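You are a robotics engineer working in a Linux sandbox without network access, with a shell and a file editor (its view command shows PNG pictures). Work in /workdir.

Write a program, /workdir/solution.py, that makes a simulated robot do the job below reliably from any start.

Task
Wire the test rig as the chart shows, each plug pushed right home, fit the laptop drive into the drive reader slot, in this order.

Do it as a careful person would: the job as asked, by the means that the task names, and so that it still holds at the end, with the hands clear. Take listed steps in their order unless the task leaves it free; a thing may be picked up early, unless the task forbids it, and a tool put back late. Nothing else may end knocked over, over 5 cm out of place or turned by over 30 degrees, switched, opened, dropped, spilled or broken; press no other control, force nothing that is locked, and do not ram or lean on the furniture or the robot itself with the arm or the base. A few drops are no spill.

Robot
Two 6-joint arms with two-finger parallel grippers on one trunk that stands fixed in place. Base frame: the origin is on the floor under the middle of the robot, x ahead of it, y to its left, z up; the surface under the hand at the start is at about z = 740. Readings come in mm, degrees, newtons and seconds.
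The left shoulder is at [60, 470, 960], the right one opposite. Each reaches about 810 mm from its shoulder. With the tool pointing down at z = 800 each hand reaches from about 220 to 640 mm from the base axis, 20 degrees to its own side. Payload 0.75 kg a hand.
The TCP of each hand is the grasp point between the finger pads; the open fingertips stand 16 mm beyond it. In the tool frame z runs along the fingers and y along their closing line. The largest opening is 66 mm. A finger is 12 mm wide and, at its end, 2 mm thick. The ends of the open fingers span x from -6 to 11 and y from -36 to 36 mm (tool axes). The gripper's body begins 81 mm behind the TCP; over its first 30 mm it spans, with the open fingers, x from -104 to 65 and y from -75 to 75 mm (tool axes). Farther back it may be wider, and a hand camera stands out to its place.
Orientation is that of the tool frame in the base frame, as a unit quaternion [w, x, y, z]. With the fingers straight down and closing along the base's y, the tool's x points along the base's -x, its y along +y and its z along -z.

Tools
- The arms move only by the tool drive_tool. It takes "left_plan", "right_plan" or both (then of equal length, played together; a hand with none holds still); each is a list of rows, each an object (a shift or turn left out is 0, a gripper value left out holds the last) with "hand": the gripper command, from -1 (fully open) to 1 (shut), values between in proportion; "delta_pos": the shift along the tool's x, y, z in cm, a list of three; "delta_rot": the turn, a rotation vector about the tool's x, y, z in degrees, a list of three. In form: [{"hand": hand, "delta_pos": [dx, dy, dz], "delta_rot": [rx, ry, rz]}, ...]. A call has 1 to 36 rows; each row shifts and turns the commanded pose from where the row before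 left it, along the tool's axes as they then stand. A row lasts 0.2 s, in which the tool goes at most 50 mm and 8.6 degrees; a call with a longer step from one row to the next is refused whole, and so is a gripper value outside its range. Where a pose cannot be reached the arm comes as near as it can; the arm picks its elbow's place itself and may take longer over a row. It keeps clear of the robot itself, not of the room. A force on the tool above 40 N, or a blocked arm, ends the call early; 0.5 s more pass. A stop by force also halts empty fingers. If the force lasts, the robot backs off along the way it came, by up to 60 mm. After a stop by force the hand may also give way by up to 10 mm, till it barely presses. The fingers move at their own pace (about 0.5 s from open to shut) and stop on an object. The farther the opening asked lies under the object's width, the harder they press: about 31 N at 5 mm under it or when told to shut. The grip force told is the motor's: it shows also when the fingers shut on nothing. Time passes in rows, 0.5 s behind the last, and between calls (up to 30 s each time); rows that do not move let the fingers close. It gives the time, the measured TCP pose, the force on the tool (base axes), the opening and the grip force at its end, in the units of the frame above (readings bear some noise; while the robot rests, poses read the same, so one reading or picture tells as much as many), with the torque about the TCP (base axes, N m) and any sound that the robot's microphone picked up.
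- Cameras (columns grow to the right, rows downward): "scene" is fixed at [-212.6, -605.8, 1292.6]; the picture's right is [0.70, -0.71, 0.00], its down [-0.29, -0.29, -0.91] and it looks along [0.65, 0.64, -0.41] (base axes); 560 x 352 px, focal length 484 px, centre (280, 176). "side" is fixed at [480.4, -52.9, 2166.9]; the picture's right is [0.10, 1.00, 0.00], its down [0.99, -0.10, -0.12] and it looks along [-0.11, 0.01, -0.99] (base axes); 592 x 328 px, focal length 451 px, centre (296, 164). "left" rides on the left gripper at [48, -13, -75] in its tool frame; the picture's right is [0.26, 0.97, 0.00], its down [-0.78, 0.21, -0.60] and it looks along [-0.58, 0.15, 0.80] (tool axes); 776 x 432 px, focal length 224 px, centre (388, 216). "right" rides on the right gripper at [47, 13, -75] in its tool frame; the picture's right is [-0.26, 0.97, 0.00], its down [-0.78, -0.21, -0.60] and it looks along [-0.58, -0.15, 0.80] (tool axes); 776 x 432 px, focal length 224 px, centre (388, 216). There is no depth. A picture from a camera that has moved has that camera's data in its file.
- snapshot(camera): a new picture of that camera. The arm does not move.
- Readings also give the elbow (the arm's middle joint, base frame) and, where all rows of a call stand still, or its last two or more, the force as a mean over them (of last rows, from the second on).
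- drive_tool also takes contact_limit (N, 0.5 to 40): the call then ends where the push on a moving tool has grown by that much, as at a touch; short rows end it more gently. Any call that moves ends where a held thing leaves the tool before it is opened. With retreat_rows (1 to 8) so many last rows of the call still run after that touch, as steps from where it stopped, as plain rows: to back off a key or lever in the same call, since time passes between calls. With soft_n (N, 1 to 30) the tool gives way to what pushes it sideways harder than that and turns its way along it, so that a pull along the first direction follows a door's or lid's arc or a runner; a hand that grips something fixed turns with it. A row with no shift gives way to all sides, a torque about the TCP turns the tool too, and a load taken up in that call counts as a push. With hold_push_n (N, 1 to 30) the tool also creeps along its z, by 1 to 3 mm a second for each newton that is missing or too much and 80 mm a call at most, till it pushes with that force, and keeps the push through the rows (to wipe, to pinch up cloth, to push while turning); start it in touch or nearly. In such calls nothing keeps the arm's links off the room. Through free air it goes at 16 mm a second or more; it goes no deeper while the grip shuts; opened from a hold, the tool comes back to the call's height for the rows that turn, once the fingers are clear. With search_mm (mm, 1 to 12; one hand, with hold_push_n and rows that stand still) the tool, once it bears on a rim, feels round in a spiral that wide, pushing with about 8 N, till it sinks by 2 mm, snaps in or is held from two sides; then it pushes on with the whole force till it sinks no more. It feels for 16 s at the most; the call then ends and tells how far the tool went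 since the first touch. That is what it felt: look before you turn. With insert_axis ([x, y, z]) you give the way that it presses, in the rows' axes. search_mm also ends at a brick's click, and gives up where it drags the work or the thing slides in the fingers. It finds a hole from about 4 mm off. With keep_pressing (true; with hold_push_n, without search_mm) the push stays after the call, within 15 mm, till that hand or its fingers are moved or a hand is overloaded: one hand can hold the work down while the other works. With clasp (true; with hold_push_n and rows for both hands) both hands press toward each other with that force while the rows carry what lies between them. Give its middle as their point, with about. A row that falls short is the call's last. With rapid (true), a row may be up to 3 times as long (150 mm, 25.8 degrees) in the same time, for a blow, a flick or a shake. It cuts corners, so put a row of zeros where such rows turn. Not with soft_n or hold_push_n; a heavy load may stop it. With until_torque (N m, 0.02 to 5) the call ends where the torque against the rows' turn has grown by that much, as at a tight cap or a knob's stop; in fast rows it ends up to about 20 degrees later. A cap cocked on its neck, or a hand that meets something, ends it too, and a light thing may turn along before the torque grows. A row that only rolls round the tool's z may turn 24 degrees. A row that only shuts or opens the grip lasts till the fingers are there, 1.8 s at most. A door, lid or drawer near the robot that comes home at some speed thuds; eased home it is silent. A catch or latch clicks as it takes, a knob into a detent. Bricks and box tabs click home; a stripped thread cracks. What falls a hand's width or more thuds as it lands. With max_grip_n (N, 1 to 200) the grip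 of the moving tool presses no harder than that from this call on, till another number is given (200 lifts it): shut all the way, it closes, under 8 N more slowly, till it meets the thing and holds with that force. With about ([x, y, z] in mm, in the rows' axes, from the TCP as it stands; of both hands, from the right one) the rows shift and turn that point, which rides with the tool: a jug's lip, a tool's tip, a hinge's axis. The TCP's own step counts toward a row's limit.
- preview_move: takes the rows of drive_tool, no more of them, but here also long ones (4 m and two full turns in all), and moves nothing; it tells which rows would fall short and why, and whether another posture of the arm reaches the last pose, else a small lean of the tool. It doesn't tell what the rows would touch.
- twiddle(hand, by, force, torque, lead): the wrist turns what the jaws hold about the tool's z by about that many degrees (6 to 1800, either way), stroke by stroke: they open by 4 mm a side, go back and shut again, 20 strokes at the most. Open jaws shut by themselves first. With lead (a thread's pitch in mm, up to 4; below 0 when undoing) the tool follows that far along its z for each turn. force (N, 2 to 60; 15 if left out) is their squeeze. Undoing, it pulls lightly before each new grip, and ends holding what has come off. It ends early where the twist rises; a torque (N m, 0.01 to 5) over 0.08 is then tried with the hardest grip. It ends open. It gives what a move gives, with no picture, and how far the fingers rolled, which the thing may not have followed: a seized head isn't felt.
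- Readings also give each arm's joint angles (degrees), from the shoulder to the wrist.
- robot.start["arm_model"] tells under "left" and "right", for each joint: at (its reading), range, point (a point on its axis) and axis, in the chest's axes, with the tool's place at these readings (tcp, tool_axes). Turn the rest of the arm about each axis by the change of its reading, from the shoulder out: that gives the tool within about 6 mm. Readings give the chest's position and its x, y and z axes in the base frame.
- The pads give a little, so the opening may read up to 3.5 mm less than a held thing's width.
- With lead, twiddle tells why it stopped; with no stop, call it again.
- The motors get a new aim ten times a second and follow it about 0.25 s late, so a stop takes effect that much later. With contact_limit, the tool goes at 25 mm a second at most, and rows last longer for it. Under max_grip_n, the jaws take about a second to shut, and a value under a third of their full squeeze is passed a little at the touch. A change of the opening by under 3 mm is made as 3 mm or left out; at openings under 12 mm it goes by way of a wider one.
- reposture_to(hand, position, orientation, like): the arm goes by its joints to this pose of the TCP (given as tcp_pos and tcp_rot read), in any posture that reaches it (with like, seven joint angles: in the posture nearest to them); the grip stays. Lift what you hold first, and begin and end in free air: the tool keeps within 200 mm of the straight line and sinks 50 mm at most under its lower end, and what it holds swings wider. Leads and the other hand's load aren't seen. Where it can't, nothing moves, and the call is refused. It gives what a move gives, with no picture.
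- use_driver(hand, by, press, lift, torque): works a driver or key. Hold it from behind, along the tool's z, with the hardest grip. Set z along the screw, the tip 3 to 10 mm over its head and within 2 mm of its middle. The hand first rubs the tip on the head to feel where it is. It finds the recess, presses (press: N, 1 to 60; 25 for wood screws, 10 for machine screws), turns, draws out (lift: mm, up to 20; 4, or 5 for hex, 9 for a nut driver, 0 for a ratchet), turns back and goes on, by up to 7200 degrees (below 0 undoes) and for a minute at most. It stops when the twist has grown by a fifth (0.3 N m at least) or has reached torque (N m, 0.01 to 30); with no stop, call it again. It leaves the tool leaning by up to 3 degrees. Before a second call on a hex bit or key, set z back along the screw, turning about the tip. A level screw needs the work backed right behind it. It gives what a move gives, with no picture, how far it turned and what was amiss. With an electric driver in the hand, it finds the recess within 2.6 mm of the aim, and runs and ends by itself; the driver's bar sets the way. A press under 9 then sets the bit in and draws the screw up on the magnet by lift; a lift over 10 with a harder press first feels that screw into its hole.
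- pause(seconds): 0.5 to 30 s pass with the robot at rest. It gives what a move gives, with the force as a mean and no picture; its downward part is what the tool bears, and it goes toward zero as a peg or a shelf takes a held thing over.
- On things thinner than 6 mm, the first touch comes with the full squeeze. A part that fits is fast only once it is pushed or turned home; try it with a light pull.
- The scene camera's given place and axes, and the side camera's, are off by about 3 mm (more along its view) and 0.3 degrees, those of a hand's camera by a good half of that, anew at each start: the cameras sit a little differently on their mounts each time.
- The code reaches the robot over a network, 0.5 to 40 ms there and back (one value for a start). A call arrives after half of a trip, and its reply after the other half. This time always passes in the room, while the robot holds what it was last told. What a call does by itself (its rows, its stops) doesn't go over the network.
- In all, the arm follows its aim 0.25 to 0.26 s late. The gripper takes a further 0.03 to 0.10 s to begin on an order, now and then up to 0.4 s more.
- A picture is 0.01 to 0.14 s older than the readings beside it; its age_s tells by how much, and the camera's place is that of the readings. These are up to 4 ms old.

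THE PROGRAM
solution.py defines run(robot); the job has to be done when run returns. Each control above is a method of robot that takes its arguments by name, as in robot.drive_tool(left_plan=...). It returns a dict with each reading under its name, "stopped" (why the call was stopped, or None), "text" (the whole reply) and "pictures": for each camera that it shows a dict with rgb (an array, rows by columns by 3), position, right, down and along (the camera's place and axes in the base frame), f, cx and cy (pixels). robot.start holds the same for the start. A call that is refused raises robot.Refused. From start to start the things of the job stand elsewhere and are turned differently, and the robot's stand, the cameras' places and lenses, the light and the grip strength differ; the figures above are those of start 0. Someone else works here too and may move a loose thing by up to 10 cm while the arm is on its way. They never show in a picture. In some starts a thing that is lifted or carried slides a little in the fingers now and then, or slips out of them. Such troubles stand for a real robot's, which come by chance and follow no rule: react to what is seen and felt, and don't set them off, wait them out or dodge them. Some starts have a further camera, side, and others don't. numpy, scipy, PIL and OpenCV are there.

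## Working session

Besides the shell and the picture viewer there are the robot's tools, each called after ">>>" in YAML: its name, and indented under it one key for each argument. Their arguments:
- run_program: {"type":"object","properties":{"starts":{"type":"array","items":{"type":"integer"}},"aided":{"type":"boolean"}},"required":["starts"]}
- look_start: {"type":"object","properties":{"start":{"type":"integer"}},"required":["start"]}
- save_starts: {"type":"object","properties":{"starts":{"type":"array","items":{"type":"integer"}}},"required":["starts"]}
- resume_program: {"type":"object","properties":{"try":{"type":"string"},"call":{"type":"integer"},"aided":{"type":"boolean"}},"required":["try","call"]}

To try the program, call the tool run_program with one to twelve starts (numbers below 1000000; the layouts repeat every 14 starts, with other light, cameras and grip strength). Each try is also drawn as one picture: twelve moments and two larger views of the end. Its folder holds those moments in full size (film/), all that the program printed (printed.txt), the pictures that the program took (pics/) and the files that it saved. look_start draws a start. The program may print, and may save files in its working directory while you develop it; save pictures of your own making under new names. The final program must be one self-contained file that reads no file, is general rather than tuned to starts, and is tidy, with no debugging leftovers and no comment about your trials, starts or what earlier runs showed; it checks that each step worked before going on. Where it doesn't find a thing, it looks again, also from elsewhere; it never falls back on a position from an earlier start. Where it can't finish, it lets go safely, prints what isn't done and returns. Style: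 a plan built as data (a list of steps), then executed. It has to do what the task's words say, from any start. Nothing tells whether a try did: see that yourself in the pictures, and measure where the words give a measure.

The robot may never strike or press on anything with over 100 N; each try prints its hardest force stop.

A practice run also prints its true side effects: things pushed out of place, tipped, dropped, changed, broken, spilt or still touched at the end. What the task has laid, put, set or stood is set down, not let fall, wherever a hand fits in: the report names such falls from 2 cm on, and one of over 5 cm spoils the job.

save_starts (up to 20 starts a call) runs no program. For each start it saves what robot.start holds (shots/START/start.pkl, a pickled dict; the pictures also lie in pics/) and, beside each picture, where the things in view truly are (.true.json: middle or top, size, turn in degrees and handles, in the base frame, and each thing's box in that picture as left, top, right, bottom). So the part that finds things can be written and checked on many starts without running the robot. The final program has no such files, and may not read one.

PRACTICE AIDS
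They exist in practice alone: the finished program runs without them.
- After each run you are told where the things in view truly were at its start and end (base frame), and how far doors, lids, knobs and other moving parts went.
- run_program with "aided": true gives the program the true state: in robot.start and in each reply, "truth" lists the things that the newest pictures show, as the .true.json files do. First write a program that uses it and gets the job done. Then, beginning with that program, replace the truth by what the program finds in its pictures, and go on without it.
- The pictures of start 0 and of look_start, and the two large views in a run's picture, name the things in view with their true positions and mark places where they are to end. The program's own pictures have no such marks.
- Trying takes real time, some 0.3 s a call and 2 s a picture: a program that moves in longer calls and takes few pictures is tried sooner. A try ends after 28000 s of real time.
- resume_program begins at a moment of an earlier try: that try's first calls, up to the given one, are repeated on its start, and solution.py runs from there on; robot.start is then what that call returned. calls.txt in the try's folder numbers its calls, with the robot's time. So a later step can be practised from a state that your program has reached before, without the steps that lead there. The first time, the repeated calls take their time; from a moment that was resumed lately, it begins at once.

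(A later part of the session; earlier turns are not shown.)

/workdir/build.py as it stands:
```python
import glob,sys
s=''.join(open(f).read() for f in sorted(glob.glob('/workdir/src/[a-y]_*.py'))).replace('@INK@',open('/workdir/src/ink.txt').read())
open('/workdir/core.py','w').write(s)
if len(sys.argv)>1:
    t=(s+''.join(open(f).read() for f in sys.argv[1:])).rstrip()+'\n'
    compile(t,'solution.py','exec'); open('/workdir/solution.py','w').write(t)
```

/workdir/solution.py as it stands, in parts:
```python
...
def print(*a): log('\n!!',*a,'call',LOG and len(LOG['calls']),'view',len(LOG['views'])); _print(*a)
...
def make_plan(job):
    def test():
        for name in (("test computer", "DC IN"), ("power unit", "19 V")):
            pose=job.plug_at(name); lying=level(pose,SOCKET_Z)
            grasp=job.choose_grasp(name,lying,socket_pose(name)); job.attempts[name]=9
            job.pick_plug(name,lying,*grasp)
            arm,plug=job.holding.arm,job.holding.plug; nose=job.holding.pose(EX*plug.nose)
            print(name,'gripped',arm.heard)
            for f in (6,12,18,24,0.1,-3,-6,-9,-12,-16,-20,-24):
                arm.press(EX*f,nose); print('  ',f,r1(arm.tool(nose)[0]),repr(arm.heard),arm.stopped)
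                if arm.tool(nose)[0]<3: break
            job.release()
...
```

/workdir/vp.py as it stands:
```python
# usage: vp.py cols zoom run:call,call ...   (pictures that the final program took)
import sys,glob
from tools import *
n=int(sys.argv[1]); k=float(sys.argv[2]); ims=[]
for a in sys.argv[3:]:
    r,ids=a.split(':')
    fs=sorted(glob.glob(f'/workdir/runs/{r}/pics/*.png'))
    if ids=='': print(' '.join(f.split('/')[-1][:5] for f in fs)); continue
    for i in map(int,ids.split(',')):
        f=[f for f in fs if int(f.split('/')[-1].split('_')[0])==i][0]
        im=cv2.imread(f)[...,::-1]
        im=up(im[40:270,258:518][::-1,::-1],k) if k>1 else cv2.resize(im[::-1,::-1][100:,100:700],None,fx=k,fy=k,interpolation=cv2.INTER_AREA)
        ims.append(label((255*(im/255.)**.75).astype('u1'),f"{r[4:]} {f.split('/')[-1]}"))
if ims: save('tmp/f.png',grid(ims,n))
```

```bash
cd /workdir; python sm.py 038_start179 -a | grep -a -A8 "== blue 0" | cut -c1-260; grep -a "^check\|^ wide" runs/038_start179/log.txt runs/038_start168/log.txt | cut -c1-120; python sm.py 038 | grep -a "#####" | cut -c1-200; grep -ac snap runs/038_start179/log.txt; tail -1 runs/038_start179/calls.txt
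sed -i 's/for name in (("test computer", "DC IN"), ("power unit", "19 V")):/for name in (("drive reader", "DATA"), ("test computer", "USB 3")):/' src/v_latch.txt; python build.py src/y_dbg.txt src/v_latch.txt && python -c "import solution; print('ok')"
```

```text
== blue 0 ([-50.0,64.1],-26) t=105 hazard [0.3,7.5] view 18
 grasp right cost -0.1 [-16.1,0.0,14.0] 25 48
 above [-1.3,-0.7,1.0,-0.4,0.7,-0.8] 1.00
 near [-0.5,-1.0,0.3,-1.5,-0.4,-1.1] 1.00
 down [-0.7,0.2,-0.2,-0.5,0.7,0.4] grip 15.0
  hold 1.00 [0.0,0.2,0.4,0.2,0.9,-0.8]   hold 1.00 [-0.3,-0.0,0.2,-0.1,0.0,-0.3] 
  at [0.0,0.0] [-2.5,-0.6,-0.3] [0.2,1.0,-1.0] [1.3,0.9,0.2] 2.7/11 3.5/22 5.4/25 8.5/21 snap
== blue 138 ([-38.9,118.6],18) t=150 hazard [0.6,16.0] view 23
 grasp right cost 0.0 [-16.1,0.0,14.0] 25 48
runs/038_start179/log.txt:check black 440.0 [-0.7, -0.6, 0.2, -0.4, 0.6, 0.2] 0.89 True
runs/038_start179/log.txt:check red 329.0 [1.9, 0.1, -0.2, 0.1, -0.4, -0.1] 0.83 True
runs/038_start179/log.txt:check black 264.0 [-0.6, 0.3, 0.0, -0.0, 0.0, -0.9] 0.72 True
runs/038_start179/log.txt:check red 222.0 [1.9, 0.2, -0.2, 0.1, -0.7, 0.1] 0.80 True
runs/038_start179/log.txt:check blue 138.0 [-0.7, -0.2, 0.2, 0.8, 0.8, -0.2] 0.85 True
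runs/038_start179/log.txt:check green 96.0 [-0.6, -0.1, 0.0, 0.4, 0.2, 0.2] 0.82 True
runs/038_start179/log.txt:check blue 0.0 [-2.1, 0.6, 0.1, 0.6, 0.1, -2.3] 0.91 True
runs/038_start179/log.txt: wide [-2.1, 0.6, 0.1, 0.6, 0.1, -2.3] 0.91
runs/038_start179/log.txt:check blue 0.0 [-1.3, 0.7, -0.3, 0.7, -0.6, -1.8] 1.00 True
runs/038_start179/log.txt:check green -96.0 [-0.2, 0.2, -0.0, 0.5, 0.3, -0.2] 0.82 True
runs/038_start168/log.txt:check black 440.0 [-0.8, -0.8, 0.3, -0.8, 0.9, 0.5] 0.89 True
runs/038_start168/log.txt:check red 329.0 [1.8, -0.1, -0.1, 0.1, -0.3, 0.1] 0.83 True
runs/038_start168/log.txt:check black 264.0 [-0.5, 0.3, 0.0, -0.1, 0.3, -0.4] 0.77 True
runs/038_start168/log.txt:check red 222.0 [1.8, 0.1, -0.0, 0.0, -0.1, 0.2] 0.82 True
runs/038_start168/log.txt:check blue 138.0 [-0.8, -0.6, 0.2, 0.5, 0.7, 1.7] 0.90 True
runs/038_start168/log.txt:check green 96.0 [-0.1, -0.3, 0.2, 0.8, 0.6, 0.9] 0.71 True
runs/038_start168/log.txt:check blue 0.0 [-0.7, 0.0, 0.2, 0.8, 0.6, -0.7] 0.85 True
runs/038_start168/log.txt:check green -96.0 [-0.3, 0.4, 0.1, 0.8, 0.5, -0.9] 0.82 True
##### 038_start152 red222 gre96 bla264 blu138 blu138 red329 red329 blu0 bla440 gre-96 | drive grips 1 lowerings 1 ['[0.0,-2.5,0.2,-0.1,-0.1,0.3] 1.00'] ['wired 8 t 716.3']
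##### 038_start168 bla440 blu138 red329 gre96 red222 blu0 bla264 gre-96 | drive grips 1 lowerings 2 ['[-0.0,-2.6,0.2,-0.1,-0.1,0.0] 1.00'] ['wired 8 t 639.8']
##### 038_start169 red222 blu0 bla264 bla264 red329 gre96 blu138 blu138 blu138 bla440 gre-96 | drive grips 1 lowerings 1 ['[0.0,-1.2,0.2,-0.1,0.1,0.3] 1.00'] ['wired 8 t 667.4']
##### 038_start171 bla264 blu0 gre96 blu138 gre-96 red329 red329 red222 bla440 | drive grips 1 lowerings 1 ['[0.1,-2.8,0.1,0.0,-0.1,0.6] 1.00'] ['wired 8 t 575.9']
##### 038_start172 bla264 blu0 red222 red329 gre96 gre96 gre-96 bla440 blu138 | drive grips 1 lowerings 1 ['[0.0,-2.2,0.3,-0.2,-0.1,0.4] 1.00'] ['wired 8 t 633.8']
##### 038_start173 blu138 red222 bla264 gre96 blu0 red329 bla440 gre-96 | drive grips 1 lowerings 1 ['[-0.0,-2.4,0.2,-0.1,-0.1,-0.0] 1.00'] ['wired 8 t 542.2']
##### 038_start174 gre96 blu0 gre-96 red329 bla264 red222 blu138 blu138 blu138 bla440 | drive grips 1 lowerings 1 ['[0.0,-2.9,0.2,-0.1,-0.1,0.3] 1.00'] ['wired 8 t 616.7']
##### 038_start176 red329 red222 gre96 blu0 bla440 blu138 gre-96 bla264 bla264 bla264 | drive grips 1 lowerings 1 ['[-0.0,-1.2,0.3,-0.1,-0.1,0.0] 1.00'] ['wired 8 t 730.5']
##### 038_start178 gre-96 blu0 red222 gre96 bla264 red329 blu138 bla440 | drive grips 1 lowerings 1 ['[0.0,-2.6,0.1,-0.0,-0.1,0.3] 1.00'] ['wired 8 t 564.4']
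##### 038_start179 gre-96 blu0 blu138 gre96 red222 bla440 red329 bla264 | drive grips 1 lowerings 1 ['[0.1,-2.8,0.2,-0.0,-0.1,0.6] 1.00'] ['wired 8 t 547.9']
##### 038_start180 red222 gre96 blu0 bla264 red329 bla440 blu138 blu138 blu138 gre-96 | drive grips 1 lowerings 1 ['[0.0,-2.9,0.1,-0.1,-0.1,0.4] 1.00'] ['wired 8 t 695.1']
##### 038_start181 blu0 red329 gre96 gre96 red222 blu138 bla264 gre-96 bla440 resblue | drive grips 1 lowerings 1 ['[0.1,-0.3,0.1,-0.0,-0.2,0.6] 1.00'] ['wired 8 t 661.5']
8
330 547.9 s drive_tool
ok
```

>>> resume_program:
  try: "038_start179"
  call: 330

```text
start 179: the program ran to its end; ended at 657 s after 67 calls; force stops 1, the hardest at 40 N; side effects: none; picture: runs/039_start179/film.png
truly, at the start (base frame, mm): black video lead middle [317.0, 227.0, 744.0]; black plug middle [359.0, 303.0, 745.0], turned -61.0 degrees; black plug middle [405.0, 224.0, 746.0], turned -61.0 degrees; red power lead middle [358.0, 151.0, 743.0]; red plug middle [443.0, 174.0, 746.0], turned -107.0 degrees; red plug middle [417.0, 85.0, 746.0], turned -107.0 degrees; blue usb lead middle [389.0, -50.0, 743.0]; blue plug middle [477.0, -43.0, 745.0], turned -117.0 degrees; blue plug middle [435.0, -125.0, 745.0], turned -117.0 degrees; green network lead middle [387.0, -283.0, 743.0]; green plug middle [454.0, -224.0, 746.0], turned -79.0 degrees; green plug middle [471.0, -314.0, 746.0], turned -79.0 degrees; laptop drive middle [406.0, -394.0, 795.0], turned -118.0 degrees; drive reader slot top [541.0, -195.0, 811.0], turned -90.0 degrees; drive holder middle [406.0, -394.0, 753.0], turned -118.0 degrees
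truly, at the end (base frame, mm): black video lead middle [416.0, 159.0, 771.0]; black plug middle [482.0, 245.0, 778.0], turned -90.0 degrees; black plug middle [482.0, 70.0, 778.0], turned -91.0 degrees; red power lead middle [409.0, 80.0, 768.0]; red plug middle [484.0, 134.0, 778.0], turned -90.0 degrees; red plug middle [484.0, 27.0, 778.0], turned -90.0 degrees; blue usb lead middle [393.0, -108.0, 743.0]; blue plug middle [463.0, -45.0, 745.0], turned -84.0 degrees; blue plug middle [469.0, -188.0, 745.0], turned -114.0 degrees; green network lead middle [421.0, -197.0, 768.0]; green plug middle [487.0, -99.0, 778.0], turned -90.0 degrees; green plug middle [487.0, -291.0, 778.0], turned -90.0 degrees; laptop drive middle [541.0, -196.0, 861.0], turned -90.0 degrees; drive reader slot top [541.0, -195.0, 811.0], turned -90.0 degrees; drive holder middle [405.0, -394.0, 753.0], turned -118.0 degrees; battery shell middle [346.0, -545.0, 747.0], turned -2.0 degrees
('drive reader', 'DATA') gripped 
   6 8.4 '' None
   12 8.6 '' None
   18 8.9 '' None
   24 9.3 '' None
   0.1 9.1 '' None
   -3 8.5 '' None
   -6 8.1 '' None
   -9 7.1 '' None
   -12 5.4 '' None
   -16 -6.1 'pop' None
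('test computer', 'USB 3') gripped 
   6 9.6 '' None
   12 9.8 '' None
   18 10.0 '' None
   24 10.0 '' None
   0.1 9.6 '' None
   -3 9.5 '' None
   -6 9.4 '' None
   -9 8.7 '' None
   -12 8.2 '' None
   -16 6.3 '' None
   -20 -15.6 'pop' None
Not done: the black lead in the monitor's VIDEO socket
Not done: the black lead in the test computer's VIDEO socket
Not done: the red lead in the power unit's 19 V socket
Not done: the red lead in the test computer's DC IN socket
Not done: the blue lead in the test computer's USB 3 socket
Not done: the blue lead in the drive reader's DATA socket
Not done: the green lead in the test computer's LAN socket
Not done: the green lead in the router's LAN socket
Not done: the drive in the reader's slot
```

```bash
cd /workdir && python final.py | tail -1 && cmp solution.py tmp/solution_035.py && python -c "import solution; print('identical, imports')" && grep -n "#" solution.py | grep -v "# -----" | cut -c1-150; grep -nci "dbg\|pickle\|open(\|truth" solution.py; awk 'length>120' solution.py | wc -l
```

```text
1633 lines
identical, imports
420:STIFFNESS = np.array([4.3, 4.3, 4.8, 1.2, 3.0, 1.0])  # N m per degree
453:        # The state: six joint errors, the camera's shift and turn on its mount, the rig's place and turn.
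640:        if value @ np.linalg.solve(H @ self.cover @ H.T + noise, value) > 16:  # a joint has shifted in its backlash
810:            if len(trail) > 20 and share(here, range(-10, 1, 2), range(-6, 7, 2)) > 0.65:  # the other plug's body
853:# The drive's frame lies in its middle, with z up and the label facing -x.
908:Tow = namedtuple("Tow", "arm tool width shift place")  # the lead is gripped where it has this width
917:    hold: Pose  # the tool in the thing's frame, as it was meant to grip
918:    pose: Pose  # the thing in the tool's frame, as it was last measured
971:        self.at_work = set()  # the arms that are not parked
972:        self.loose = {colour: [] for colour in CHART}  # where plugs were seen lying
973:        self.wired = set()  # the sockets that have their plugs
976:        self.missed = {}  # for a socket, where its plug lay when it could not be gripped
977:        self.unsure = None  # a socket whose plug left the fingers during the push
978:        self.bench = None  # the newest view of the bench
979:        self.drive = None  # where the drive was seen standing
1265:                handles = [(handle, 3 * CABLE_WIDTH) for handle in trail[-16:-7]]  # wide, as the cable may be arched
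0
0
```

>>> run_program:
  starts: [182,183,184,185,186,188,190,191,192,193,194,195]

```text
start 182: the program ran to its end; ended at 602 s after 373 calls; force stops 3, the hardest at 40 N; side effects: none; picture: runs/040_start182/film.png
truly, at the start (base frame, mm): black video lead middle [388.0, 305.0, 743.0]; black plug middle [475.0, 318.0, 745.0], turned -113.0 degrees; black plug middle [439.0, 233.0, 745.0], turned -113.0 degrees; red power lead middle [358.0, 151.0, 743.0]; red plug middle [446.0, 156.0, 746.0], turned -118.0 degrees; red plug middle [403.0, 75.0, 746.0], turned -118.0 degrees; blue usb lead middle [376.0, -166.0, 743.0]; blue plug middle [457.0, -129.0, 745.0], turned -94.0 degrees; blue plug middle [446.0, -215.0, 745.0], turned -94.0 degrees; green network lead middle [381.0, -209.0, 744.0]; green plug middle [466.0, -179.0, 746.0], turned -100.0 degrees; green plug middle [447.0, -269.0, 746.0], turned -100.0 degrees; laptop drive middle [448.0, -382.0, 795.0], turned -103.0 degrees; drive reader slot top [541.0, -195.0, 811.0], turned -90.0 degrees; wiring chart middle [696.0, 26.0, 873.0], turned -94.0 degrees; drive holder middle [448.0, -382.0, 753.0], turned -103.0 degrees
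truly, at the end (base frame, mm): black video lead middle [416.0, 156.0, 770.0]; black plug middle [483.0, 245.0, 778.0], turned -90.0 degrees; black plug middle [482.0, 69.0, 778.0], turned -91.0 degrees; red power lead middle [410.0, 80.0, 767.0]; red plug middle [484.0, 134.0, 778.0], turned -90.0 degrees; red plug middle [484.0, 27.0, 777.0], turned -90.0 degrees; blue usb lead middle [412.0, -124.0, 766.0]; blue plug middle [483.0, -57.0, 778.0], turned -90.0 degrees; blue plug middle [483.0, -195.0, 778.0], turned -90.0 degrees; green network lead middle [420.0, -194.0, 769.0]; green plug middle [486.0, -99.0, 778.0], turned -89.0 degrees; green plug middle [486.0, -291.0, 779.0], turned -91.0 degrees; laptop drive middle [542.0, -196.0, 861.0], turned -90.0 degrees; drive reader slot top [541.0, -195.0, 811.0], turned -90.0 degrees; drive holder middle [448.0, -382.0, 753.0], turned -103.0 degrees; battery shell middle [346.0, -545.0, 747.0], turned -2.0 degrees

start 183: the program ran to its end; ended at 610 s after 363 calls; force stops 0; side effects: none; picture: runs/040_start183/film.png
truly, at the start (base frame, mm): black video lead middle [376.0, 249.0, 743.0]; black plug middle [464.0, 254.0, 745.0], turned -118.0 degrees; black plug middle [420.0, 173.0, 745.0], turned -118.0 degrees; red power lead middle [325.0, 9.0, 743.0]; red plug middle [387.0, 71.0, 746.0], turned -76.0 degrees; red plug middle [409.0, -18.0, 746.0], turned -76.0 degrees; blue usb lead middle [378.0, -242.0, 743.0]; blue plug middle [427.0, -170.0, 745.0], turned -66.0 degrees; blue plug middle [465.0, -254.0, 745.0], turned -66.0 degrees; green network lead middle [317.0, -312.0, 743.0]; green plug middle [396.0, -269.0, 747.0], turned -92.0 degrees; green plug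 middle [393.0, -361.0, 746.0], turned -92.0 degrees; laptop drive middle [401.0, -512.0, 795.0], turned -142.0 degrees; drive reader slot top [542.0, -295.0, 811.0], turned -90.0 degrees; drive holder middle [401.0, -512.0, 753.0], turned -142.0 degrees; battery shell middle [346.0, -645.0, 747.0], turned -2.0 degrees
truly, at the end (base frame, mm): black video lead middle [416.0, 56.0, 771.0]; black plug middle [483.0, 145.0, 778.0], turned -90.0 degrees; black plug middle [482.0, -31.0, 778.0], turned -91.0 degrees; red power lead middle [409.0, -20.0, 769.0]; red plug middle [484.0, 34.0, 779.0], turned -90.0 degrees; red plug middle [484.0, -73.0, 778.0], turned -90.0 degrees; blue usb lead middle [412.0, -226.0, 766.0]; blue plug middle [484.0, -157.0, 778.0], turned -90.0 degrees; blue plug middle [484.0, -295.0, 778.0], turned -90.0 degrees; green network lead middle [420.0, -294.0, 770.0]; green plug middle [486.0, -199.0, 778.0], turned -90.0 degrees; green plug middle [487.0, -391.0, 778.0], turned -90.0 degrees; laptop drive middle [541.0, -295.0, 861.0], turned -90.0 degrees; drive reader slot top [542.0, -295.0, 811.0], turned -90.0 degrees; drive holder middle [400.0, -512.0, 753.0], turned -143.0 degrees; caddy middle [417.0, 525.0, 755.0], turned -90.0 degrees

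start 184: the program ran to its end; ended at 572 s after 345 calls; force stops 1, the hardest at 40 N; side effects: none; picture: runs/040_start184/film.png
truly, at the start (base frame, mm): black video lead middle [379.0, 286.0, 743.0]; black plug middle [448.0, 340.0, 745.0], turned -84.0 degrees; black plug middle [458.0, 248.0, 745.0], turned -84.0 degrees; red power lead middle [381.0, 35.0, 743.0]; red plug middle [427.0, 110.0, 746.0], turned -63.0 degrees; red plug middle [469.0, 28.0, 746.0], turned -63.0 degrees; blue usb lead middle [341.0, -48.0, 743.0]; blue plug middle [402.0, 15.0, 745.0], turned -76.0 degrees; blue plug middle [425.0, -74.0, 745.0], turned -76.0 degrees; green network lead middle [379.0, -253.0, 743.0]; green plug middle [445.0, -192.0, 746.0], turned -78.0 degrees; green plug middle [464.0, -283.0, 746.0], turned -78.0 degrees; laptop drive middle [454.0, -380.0, 795.0], turned -90.0 degrees; drive reader slot top [542.0, -195.0, 811.0], turned -90.0 degrees; drive holder middle [454.0, -380.0, 753.0], turned -90.0 degrees; battery shell middle [346.0, -545.0, 747.0], turned -2.0 degrees
truly, at the end (base frame, mm): black video lead middle [415.0, 156.0, 771.0]; black plug middle [482.0, 245.0, 778.0], turned -90.0 degrees; black plug middle [482.0, 70.0, 778.0], turned -90.0 degrees; red power lead middle [409.0, 82.0, 770.0]; red plug middle [483.0, 134.0, 778.0], turned -90.0 degrees; red plug middle [484.0, 27.0, 779.0], turned -91.0 degrees; blue usb lead middle [412.0, -126.0, 769.0]; blue plug middle [483.0, -57.0, 777.0], turned -90.0 degrees; blue plug middle [484.0, -195.0, 778.0], turned -90.0 degrees; green network lead middle [422.0, -195.0, 765.0]; green plug middle [486.0, -99.0, 778.0], turned -89.0 degrees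; green plug middle [487.0, -291.0, 778.0], turned -90.0 degrees; laptop drive middle [541.0, -196.0, 861.0], turned -90.0 degrees; drive reader slot top [542.0, -195.0, 811.0], turned -90.0 degrees; drive holder middle [453.0, -380.0, 753.0], turned -90.0 degrees; battery shell middle [346.0, -545.0, 747.0], turned -2.0 degrees

start 185: the program ran to its end; ended at 709 s after 427 calls; force stops 1, the hardest at 40 N; side effects: none; picture: runs/040_start185/film.png
truly, at the start (base frame, mm): black video lead middle [378.0, 200.0, 743.0]; black plug middle [430.0, 243.0, 745.0], turned -64.0 degrees; black plug middle [471.0, 160.0, 745.0], turned -64.0 degrees; red power lead middle [295.0, 96.0, 741.0]; red plug middle [357.0, 158.0, 746.0], turned -76.0 degrees; red plug middle [379.0, 70.0, 746.0], turned -76.0 degrees; blue usb lead middle [331.0, -32.0, 743.0]; blue plug middle [409.0, 7.0, 745.0], turned -95.0 degrees; blue plug middle [402.0, -85.0, 745.0], turned -95.0 degrees; green network lead middle [319.0, -212.0, 743.0]; green plug middle [405.0, -189.0, 746.0], turned -106.0 degrees; green plug middle [380.0, -278.0, 746.0], turned -106.0 degrees; laptop drive middle [455.0, -375.0, 795.0], turned -140.0 degrees; drive reader slot top [541.0, -195.0, 811.0], turned -90.0 degrees; drive holder middle [455.0, -375.0, 753.0], turned -140.0 degrees; battery shell middle [346.0, -545.0, 747.0], turned -2.0 degrees
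truly, at the end (base frame, mm): black video lead middle [419.0, 169.0, 763.0]; black plug middle [483.0, 245.0, 778.0], turned -90.0 degrees; black plug middle [482.0, 69.0, 777.0], turned -90.0 degrees; red power lead middle [409.0, 80.0, 772.0]; red plug middle [483.0, 134.0, 779.0], turned -89.0 degrees; red plug middle [484.0, 27.0, 778.0], turned -91.0 degrees; blue usb lead middle [411.0, -125.0, 771.0]; blue plug middle [484.0, -57.0, 778.0], turned -90.0 degrees; blue plug middle [484.0, -195.0, 778.0], turned -90.0 degrees; green network lead middle [421.0, -194.0, 768.0]; green plug middle [487.0, -99.0, 778.0], turned -90.0 degrees; green plug middle [487.0, -291.0, 778.0], turned -90.0 degrees; laptop drive middle [542.0, -196.0, 861.0], turned -91.0 degrees; drive reader slot top [541.0, -195.0, 811.0], turned -90.0 degrees; drive holder middle [455.0, -375.0, 753.0], turned -140.0 degrees; battery shell middle [346.0, -545.0, 747.0], turned -2.0 degrees
Trouble with plug 7 of 8: a plug has slid too far in the fingers

start 186: the program ran to its end; ended at 588 s after 353 calls; force stops 1, the hardest at 40 N; side effects: none; picture: runs/040_start186/film.png
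truly, at the start (base frame, mm): black video lead middle [329.0, 289.0, 743.0]; black plug middle [411.0, 319.0, 745.0], turned -101.0 degrees; black plug middle [393.0, 229.0, 745.0], turned -101.0 degrees; red power lead middle [351.0, 98.0, 743.0]; red plug middle [428.0, 142.0, 746.0], turned -92.0 degrees; red plug middle [425.0, 50.0, 746.0], turned -92.0 degrees; blue usb lead middle [366.0, -73.0, 743.0]; blue plug middle [439.0, -22.0, 745.0], turned -87.0 degrees; blue plug middle [444.0, -114.0, 745.0], turned -87.0 degrees; green network lead middle [345.0, -213.0, 743.0]; green plug middle [435.0, -212.0, 746.0], turned -120.0 degrees; green plug middle [388.0, -291.0, 746.0], turned -120.0 degrees; laptop drive middle [435.0, -405.0, 795.0], turned -126.0 degrees; drive reader slot top [542.0, -195.0, 811.0], turned -90.0 degrees; drive holder middle [435.0, -405.0, 753.0], turned -126.0 degrees; wiring chart middle [722.0, -72.0, 873.0], turned -86.0 degrees
truly, at the end (base frame, mm): black video lead middle [415.0, 156.0, 770.0]; black plug middle [482.0, 245.0, 778.0], turned -90.0 degrees; black plug middle [482.0, 70.0, 778.0], turned -91.0 degrees; red power lead middle [409.0, 80.0, 769.0]; red plug middle [484.0, 134.0, 778.0], turned -90.0 degrees; red plug middle [484.0, 27.0, 778.0], turned -90.0 degrees; blue usb lead middle [415.0, -129.0, 769.0]; blue plug middle [484.0, -57.0, 778.0], turned -90.0 degrees; blue plug middle [484.0, -195.0, 778.0], turned -90.0 degrees; green network lead middle [419.0, -191.0, 769.0]; green plug middle [486.0, -99.0, 778.0], turned -89.0 degrees; green plug middle [486.0, -290.0, 778.0], turned -91.0 degrees; laptop drive middle [542.0, -196.0, 861.0], turned -91.0 degrees; drive reader slot top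 [542.0, -195.0, 811.0], turned -90.0 degrees; drive holder middle [436.0, -405.0, 753.0], turned -127.0 degrees; battery shell middle [346.0, -545.0, 747.0], turned -2.0 degrees

start 188: the program ran to its end; ended at 573 s after 340 calls; force stops 2, the hardest at 40 N; side effects: none; picture: runs/040_start188/film.png
truly, at the start (base frame, mm): black video lead middle [354.0, 210.0, 743.0]; black plug middle [409.0, 279.0, 745.0], turned -70.0 degrees; black plug middle [441.0, 193.0, 745.0], turned -70.0 degrees; red power lead middle [401.0, 30.0, 743.0]; red plug middle [478.0, 73.0, 746.0], turned -92.0 degrees; red plug middle [474.0, -19.0, 746.0], turned -92.0 degrees; blue usb lead middle [353.0, 2.0, 744.0]; blue plug middle [439.0, 20.0, 745.0], turned -109.0 degrees; blue plug middle [408.0, -66.0, 745.0], turned -110.0 degrees; green network lead middle [339.0, -220.0, 743.0]; green plug middle [398.0, -152.0, 746.0], turned -72.0 degrees; green plug middle [427.0, -239.0, 746.0], turned -72.0 degrees; laptop drive middle [428.0, -371.0, 795.0], turned -111.0 degrees; drive reader slot top [541.0, -195.0, 811.0], turned -90.0 degrees; drive holder middle [428.0, -371.0, 753.0], turned -111.0 degrees; wiring chart middle [704.0, 14.0, 873.0], turned -92.0 degrees
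truly, at the end (base frame, mm): black video lead middle [416.0, 156.0, 771.0]; black plug middle [482.0, 69.0, 778.0], turned -91.0 degrees; red power lead middle [409.0, 80.0, 767.0]; red plug middle [484.0, 27.0, 778.0], turned -90.0 degrees; blue usb lead middle [411.0, -127.0, 770.0]; blue plug middle [483.0, -57.0, 778.0], turned -89.0 degrees; blue plug middle [484.0, -195.0, 778.0], turned -90.0 degrees; green network lead middle [422.0, -197.0, 766.0]; green plug middle [487.0, -99.0, 778.0], turned -90.0 degrees; green plug middle [487.0, -291.0, 778.0], turned -90.0 degrees; laptop drive middle [542.0, -196.0, 861.0], turned -91.0 degrees; drive reader slot top [541.0, -195.0, 811.0], turned -90.0 degrees; drive holder middle [427.0, -371.0, 753.0], turned -110.0 degrees; battery shell middle [346.0, -545.0, 747.0], turned -2.0 degrees; caddy middle [417.0, 625.0, 755.0], turned -90.0 degrees; battery cell middle [245.0, -650.0, 753.0], turned 0.0 degrees

start 190: the program ran to its end; ended at 562 s after 339 calls; force stops 1, the hardest at 40 N; side effects: none; picture: runs/040_start190/film.png
truly, at the start (base frame, mm): black video lead middle [352.0, 322.0, 743.0]; black plug middle [436.0, 348.0, 745.0], turned -104.0 degrees; black plug middle [413.0, 259.0, 745.0], turned -104.0 degrees; red power lead middle [351.0, 55.0, 743.0]; red plug middle [419.0, 112.0, 746.0], turned -81.0 degrees; red plug middle [433.0, 21.0, 746.0], turned -81.0 degrees; blue usb lead middle [334.0, -108.0, 744.0]; blue plug middle [419.0, -46.0, 745.0], turned -76.0 degrees; blue plug middle [399.0, -163.0, 749.0], turned -94.0 degrees; green network lead middle [360.0, -187.0, 743.0]; green plug middle [457.0, -186.0, 746.0], turned -117.0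 degrees; green plug middle [391.0, -272.0, 746.0], turned -127.0 degrees; laptop drive middle [401.0, -390.0, 795.0], turned -144.0 degrees; drive reader slot top [542.0, -195.0, 811.0], turned -90.0 degrees; wiring chart middle [718.0, -38.0, 873.0], turned -91.0 degrees; drive holder middle [401.0, -390.0, 753.0], turned -144.0 degrees
truly, at the end (base frame, mm): black video lead middle [416.0, 156.0, 771.0]; black plug middle [482.0, 245.0, 778.0], turned -90.0 degrees; black plug middle [482.0, 70.0, 778.0], turned -90.0 degrees; red power lead middle [409.0, 81.0, 768.0]; red plug middle [484.0, 134.0, 778.0], turned -90.0 degrees; red plug middle [484.0, 27.0, 778.0], turned -90.0 degrees; blue usb lead middle [415.0, -128.0, 769.0]; blue plug middle [484.0, -57.0, 778.0], turned -90.0 degrees; blue plug middle [484.0, -195.0, 778.0], turned -90.0 degrees; green network lead middle [420.0, -191.0, 769.0]; green plug middle [486.0, -99.0, 778.0], turned -89.0 degrees; green plug middle [487.0, -291.0, 778.0], turned -90.0 degrees; laptop drive middle [541.0, -194.0, 861.0], turned -91.0 degrees; drive reader slot top [542.0, -195.0, 811.0], turned -90.0 degrees; drive holder middle [401.0, -390.0, 753.0], turned -144.0 degrees; battery shell middle [346.0, -545.0, 747.0], turned -2.0 degrees

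start 191: the program ran to its end; ended at 548 s after 331 calls; force stops 2, the hardest at 40 N; side effects: none; picture: runs/040_start191/film.png
truly, at the start (base frame, mm): black video lead middle [387.0, 153.0, 743.0]; black plug middle [431.0, 230.0, 745.0], turned -61.0 degrees; black plug middle [475.0, 149.0, 745.0], turned -61.0 degrees; red power lead middle [374.0, -48.0, 743.0]; red plug middle [449.0, -1.0, 746.0], turned -89.0 degrees; red plug middle [450.0, -93.0, 746.0], turned -89.0 degrees; blue usb lead middle [369.0, -218.0, 745.0]; blue plug middle [428.0, -142.0, 745.0], turned -75.0 degrees; blue plug middle [453.0, -231.0, 745.0], turned -75.0 degrees; green network lead middle [345.0, -336.0, 743.0]; green plug middle [386.0, -256.0, 746.0], turned -58.0 degrees; green plug middle [434.0, -335.0, 746.0], turned -58.0 degrees; laptop drive middle [400.0, -434.0, 795.0], turned -132.0 degrees; drive reader slot top [542.0, -245.0, 811.0], turned -90.0 degrees; drive holder middle [400.0, -434.0, 753.0], turned -132.0 degrees; battery shell middle [346.0, -595.0, 747.0], turned -2.0 degrees
truly, at the end (base frame, mm): black video lead middle [416.0, 106.0, 772.0]; black plug middle [482.0, 19.0, 778.0], turned -90.0 degrees; red power lead middle [410.0, 31.0, 767.0]; red plug middle [484.0, 84.0, 778.0], turned -90.0 degrees; red plug middle [484.0, -23.0, 777.0], turned -90.0 degrees; blue usb lead middle [409.0, -186.0, 773.0]; blue plug middle [484.0, -107.0, 778.0], turned -90.0 degrees; blue plug middle [484.0, -245.0, 778.0], turned -90.0 degrees; green network lead middle [421.0, -244.0, 769.0]; green plug middle [487.0, -149.0, 778.0], turned -90.0 degrees; green plug middle [486.0, -341.0, 778.0], turned -91.0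 degrees; laptop drive middle [542.0, -246.0, 861.0], turned -92.0 degrees; drive reader slot top [542.0, -245.0, 811.0], turned -90.0 degrees; drive holder middle [400.0, -434.0, 753.0], turned -132.0 degrees; caddy middle [417.0, 575.0, 755.0], turned -90.0 degrees; battery shell middle [346.0, -595.0, 747.0], turned -2.0 degrees

start 192: the program ran to its end; ended at 547 s after 332 calls; force stops 0; side effects: none; picture: runs/040_start192/film.png
truly, at the start (base frame, mm): black video lead middle [384.0, 248.0, 743.0]; black plug middle [469.0, 267.0, 745.0], turned -109.0 degrees; black plug middle [440.0, 180.0, 745.0], turned -109.0 degrees; red power lead middle [328.0, 79.0, 743.0]; red plug middle [396.0, 135.0, 746.0], turned -83.0 degrees; red plug middle [408.0, 43.0, 746.0], turned -83.0 degrees; blue usb lead middle [395.0, -40.0, 743.0]; blue plug middle [473.0, 1.0, 745.0], turned -93.0 degrees; blue plug middle [467.0, -90.0, 745.0], turned -93.0 degrees; green network lead middle [297.0, -183.0, 742.0]; green plug middle [380.0, -150.0, 746.0], turned -99.0 degrees; green plug middle [365.0, -241.0, 746.0], turned -99.0 degrees; laptop drive middle [437.0, -380.0, 795.0], turned -97.0 degrees; drive reader slot top [541.0, -195.0, 811.0], turned -90.0 degrees; drive holder middle [437.0, -380.0, 753.0], turned -97.0 degrees
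truly, at the end (base frame, mm): black video lead middle [416.0, 155.0, 771.0]; black plug middle [482.0, 245.0, 779.0], turned -89.0 degrees; black plug middle [482.0, 69.0, 778.0], turned -90.0 degrees; red power lead middle [409.0, 81.0, 768.0]; red plug middle [484.0, 134.0, 778.0], turned -90.0 degrees; red plug middle [484.0, 27.0, 778.0], turned -91.0 degrees; blue usb lead middle [411.0, -126.0, 770.0]; blue plug middle [484.0, -57.0, 778.0], turned -90.0 degrees; blue plug middle [483.0, -195.0, 778.0], turned -91.0 degrees; green network lead middle [422.0, -197.0, 768.0]; green plug middle [486.0, -99.0, 778.0], turned -90.0 degrees; green plug middle [486.0, -291.0, 778.0], turned -90.0 degrees; laptop drive middle [541.0, -195.0, 861.0], turned -91.0 degrees; drive reader slot top [541.0, -195.0, 811.0], turned -90.0 degrees; drive holder middle [436.0, -380.0, 753.0], turned -97.0 degrees; battery shell middle [346.0, -545.0, 747.0], turned -2.0 degrees

start 193: the program ran to its end; ended at 627 s after 377 calls; force stops 3, the hardest at 40 N; side effects: none; picture: runs/040_start193/film.png
truly, at the start (base frame, mm): black video lead middle [317.0, 227.0, 744.0]; black plug middle [359.0, 303.0, 745.0], turned -61.0 degrees; black plug middle [405.0, 224.0, 746.0], turned -61.0 degrees; red power lead middle [357.0, 151.0, 743.0]; red plug middle [443.0, 174.0, 746.0], turned -107.0 degrees; red plug middle [416.0, 86.0, 746.0], turned -107.0 degrees; blue usb lead middle [389.0, -49.0, 743.0]; blue plug middle [477.0, -43.0, 745.0], turned -117.0 degrees; blue plug middle [435.0, -125.0, 745.0], turned -117.0 degrees; green network lead middle [387.0, -283.0, 743.0]; green plug middle [454.0, -224.0, 746.0], turned -79.0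 degrees; green plug middle [471.0, -314.0, 746.0], turned -79.0 degrees; laptop drive middle [406.0, -394.0, 795.0], turned -117.0 degrees; drive reader slot top [542.0, -195.0, 811.0], turned -90.0 degrees; drive holder middle [406.0, -394.0, 753.0], turned -117.0 degrees
truly, at the end (base frame, mm): black video lead middle [416.0, 156.0, 770.0]; black plug middle [482.0, 245.0, 778.0], turned -89.0 degrees; black plug middle [482.0, 70.0, 778.0], turned -90.0 degrees; red power lead middle [410.0, 81.0, 767.0]; red plug middle [484.0, 134.0, 778.0], turned -90.0 degrees; red plug middle [484.0, 27.0, 778.0], turned -90.0 degrees; blue usb lead middle [412.0, -125.0, 767.0]; blue plug middle [484.0, -57.0, 778.0], turned -90.0 degrees; blue plug middle [484.0, -195.0, 778.0], turned -90.0 degrees; green network lead middle [421.0, -195.0, 770.0]; green plug middle [487.0, -99.0, 778.0], turned -90.0 degrees; green plug middle [487.0, -291.0, 778.0], turned -90.0 degrees; laptop drive middle [541.0, -196.0, 861.0], turned -90.0 degrees; drive reader slot top [542.0, -195.0, 811.0], turned -90.0 degrees; drive holder middle [406.0, -394.0, 753.0], turned -118.0 degrees; battery shell middle [346.0, -545.0, 747.0], turned -2.0 degrees

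start 194: the program ran to its end; ended at 687 s after 401 calls; force stops 4, the hardest at 40 N; side effects: none; picture: runs/040_start194/film.png
truly, at the start (base frame, mm): black video lead middle [344.0, 280.0, 743.0]; black plug middle [406.0, 343.0, 745.0], turned -76.0 degrees; black plug middle [428.0, 254.0, 745.0], turned -76.0 degrees; red power lead middle [308.0, 84.0, 742.0]; red plug middle [355.0, 155.0, 746.0], turned -68.0 degrees; red plug middle [400.0, 71.0, 746.0], turned -69.0 degrees; blue usb lead middle [343.0, 0.0, 744.0]; blue plug middle [425.0, 13.0, 745.0], turned -116.0 degrees; blue plug middle [396.0, -75.0, 745.0], turned -115.0 degrees; green network lead middle [349.0, -221.0, 743.0]; green plug middle [434.0, -191.0, 746.0], turned -102.0 degrees; green plug middle [415.0, -282.0, 746.0], turned -101.0 degrees; laptop drive middle [414.0, -374.0, 795.0], turned -138.0 degrees; drive reader slot top [541.0, -195.0, 811.0], turned -90.0 degrees; wiring chart middle [696.0, 37.0, 873.0], turned -94.0 degrees; drive holder middle [414.0, -374.0, 753.0], turned -138.0 degrees
truly, at the end (base frame, mm): black video lead middle [415.0, 156.0, 772.0]; black plug middle [482.0, 245.0, 778.0], turned -90.0 degrees; black plug middle [482.0, 69.0, 778.0], turned -91.0 degrees; red power lead middle [412.0, 74.0, 764.0]; red plug middle [484.0, 133.0, 779.0], turned -89.0 degrees; red plug middle [484.0, 27.0, 778.0], turned -90.0 degrees; blue usb lead middle [410.0, -124.0, 773.0]; blue plug middle [484.0, -57.0, 778.0], turned -90.0 degrees; blue plug middle [483.0, -195.0, 778.0], turned -90.0 degrees; green network lead middle [421.0, -195.0, 767.0]; green plug middle [486.0, -99.0, 778.0], turned -90.0 degrees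; green plug middle [486.0, -291.0, 778.0], turned -90.0 degrees; laptop drive middle [541.0, -196.0, 861.0], turned -91.0 degrees; drive reader slot top [541.0, -195.0, 811.0], turned -90.0 degrees; drive holder middle [414.0, -374.0, 753.0], turned -138.0 degrees; battery shell middle [346.0, -545.0, 747.0], turned -2.0 degrees
Trouble with plug 5 of 8: a plug has slid too far in the fingers

start 195: the program ran to its end; ended at 566 s after 344 calls; force stops 0; side effects: none; picture: runs/040_start195/film.png
truly, at the start (base frame, mm): black video lead middle [387.0, 317.0, 743.0]; black plug middle [475.0, 322.0, 745.0], turned -118.0 degrees; black plug middle [432.0, 241.0, 745.0], turned -118.0 degrees; red power lead middle [376.0, 83.0, 743.0]; red plug middle [432.0, 151.0, 746.0], turned -71.0 degrees; red plug middle [462.0, 64.0, 746.0], turned -71.0 degrees; blue usb lead middle [355.0, -5.0, 744.0]; blue plug middle [442.0, 6.0, 746.0], turned -114.0 degrees; blue plug middle [404.0, -80.0, 745.0], turned -116.0 degrees; green network lead middle [389.0, -181.0, 743.0]; green plug middle [477.0, -172.0, 746.0], turned -116.0 degrees; green plug middle [440.0, -256.0, 746.0], turned -115.0 degrees; laptop drive middle [438.0, -402.0, 795.0], turned -145.0 degrees; drive reader slot top [541.0, -195.0, 811.0], turned -90.0 degrees; drive holder middle [438.0, -402.0, 753.0], turned -145.0 degrees
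truly, at the end (base frame, mm): black video lead middle [416.0, 156.0, 770.0]; black plug middle [482.0, 245.0, 778.0], turned -90.0 degrees; black plug middle [482.0, 70.0, 777.0], turned -91.0 degrees; red power lead middle [410.0, 80.0, 767.0]; red plug middle [484.0, 134.0, 778.0], turned -90.0 degrees; red plug middle [484.0, 27.0, 777.0], turned -90.0 degrees; blue usb lead middle [411.0, -125.0, 771.0]; blue plug middle [484.0, -57.0, 778.0], turned -90.0 degrees; blue plug middle [483.0, -195.0, 778.0], turned -90.0 degrees; green network lead middle [422.0, -195.0, 767.0]; green plug middle [486.0, -99.0, 778.0], turned -90.0 degrees; green plug middle [487.0, -291.0, 778.0], turned -90.0 degrees; laptop drive middle [541.0, -196.0, 861.0], turned -91.0 degrees; drive reader slot top [541.0, -195.0, 811.0], turned -90.0 degrees; drive holder middle [438.0, -402.0, 753.0], turned -145.0 degrees; battery shell middle [346.0, -545.0, 747.0], turned -2.0 degrees
```

```bash
cd /workdir && cmp solution.py tmp/solution_035.py && echo same && python vp.py 1 1 040_start188: 040_start191:
```

```text
same
000_l 000_r 000_s 000_s 004_r 006_r 009_r 010_l 014_l 016_l 019_l 021_l 024_l 028_r 030_r 033_r 035_r 038_r 040_r 045_r 055_r 059_r 079_r 081_r 086_r 093_r 097_r 113_r 116_r 120_r 130_r 133_r 150_l 153_l 157_l 164_l 167_l 185_l 187_l 191_l 198_l 201_l 217_l 219_l 223_l 232_l 235_l 250_l 253_l 257_l 264_l 268_l 284_r 286_r 290_r 299_r 301_r 304_r 322_l 324_l 327_l 329_l 332_r 334_r 336_r 338_r 340_l 344_r 347_r 349_r 360_l 362_l 369_l 382_l
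000_l 000_r 000_s 000_s 004_r 006_r 009_r 010_l 014_l 016_l 019_l 021_l 024_l 028_r 031_r 033_r 036_r 040_l 042_l 047_l 055_l 059_l 078_l 080_l 085_l 095_l 098_l 115_l 117_l 122_l 131_l 134_l 151_r 154_r 158_r 166_r 169_r 186_r 188_r 193_r 199_r 203_r 219_r 221_r 226_r 234_r 237_r 252_r 254_r 258_r 267_r 270_r 285_r 287_r 292_r 300_r 303_r 320_l 322_l 324_l 327_r 329_r 331_r 333_r 335_r 338_l 341_r 344_r 346_r 357_l 359_l 361_l 374_l
```

```bash
cd /workdir && cat vp.py; python vp.py 4 1.5 040_start188:322,324,327,329,332,334,336,338 && cp tmp/f.png tmp/f188.png; python vp.py 4 1.5 040_start191:320,322,324,327,329,331,333,335 && cp tmp/f.png tmp/f191.png
```

```text
# usage: vp.py cols zoom run:call,call ...   (pictures that the final program took)
import sys,glob
from tools import *
n=int(sys.argv[1]); k=float(sys.argv[2]); ims=[]
for a in sys.argv[3:]:
    r,ids=a.split(':')
    fs=sorted(glob.glob(f'/workdir/runs/{r}/pics/*.png'))
    if ids=='': print(' '.join(f.split('/')[-1][:5] for f in fs)); continue
    for i in map(int,ids.split(',')):
        f=[f for f in fs if int(f.split('/')[-1].split('_')[0])==i][0]
        im=cv2.imread(f)[...,::-1]
        im=up(im[40:270,258:518][::-1,::-1],k) if k>1 else cv2.resize(im[::-1,::-1][100:,100:700],None,fx=k,fy=k,interpolation=cv2.INTER_AREA)
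        ims.append(label((255*(im/255.)**.75).astype('u1'),f"{r[4:]} {f.split('/')[-1]}"))
if ims: save('tmp/f.png',grid(ims,n))
```

View /workdir/tmp/f188.png

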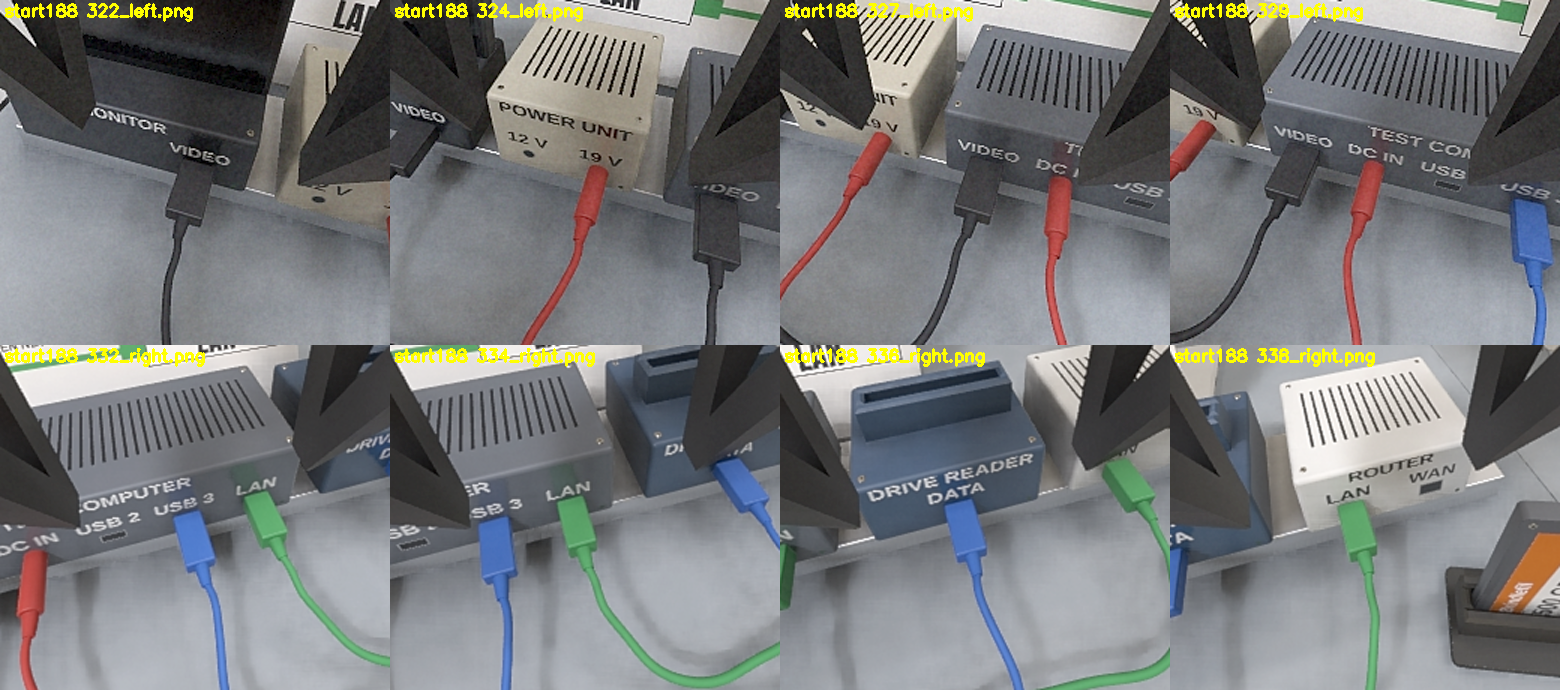

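View /workdir/tmp/f191.png

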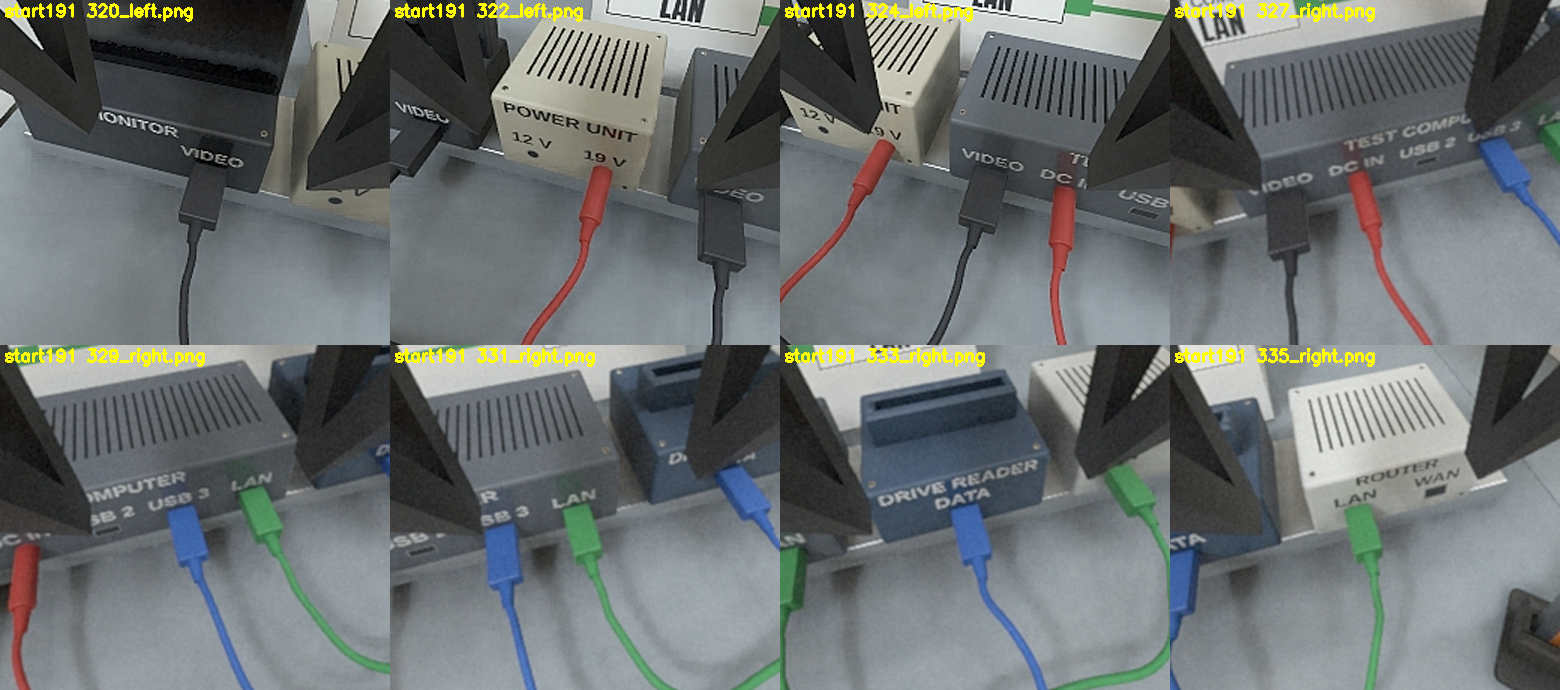

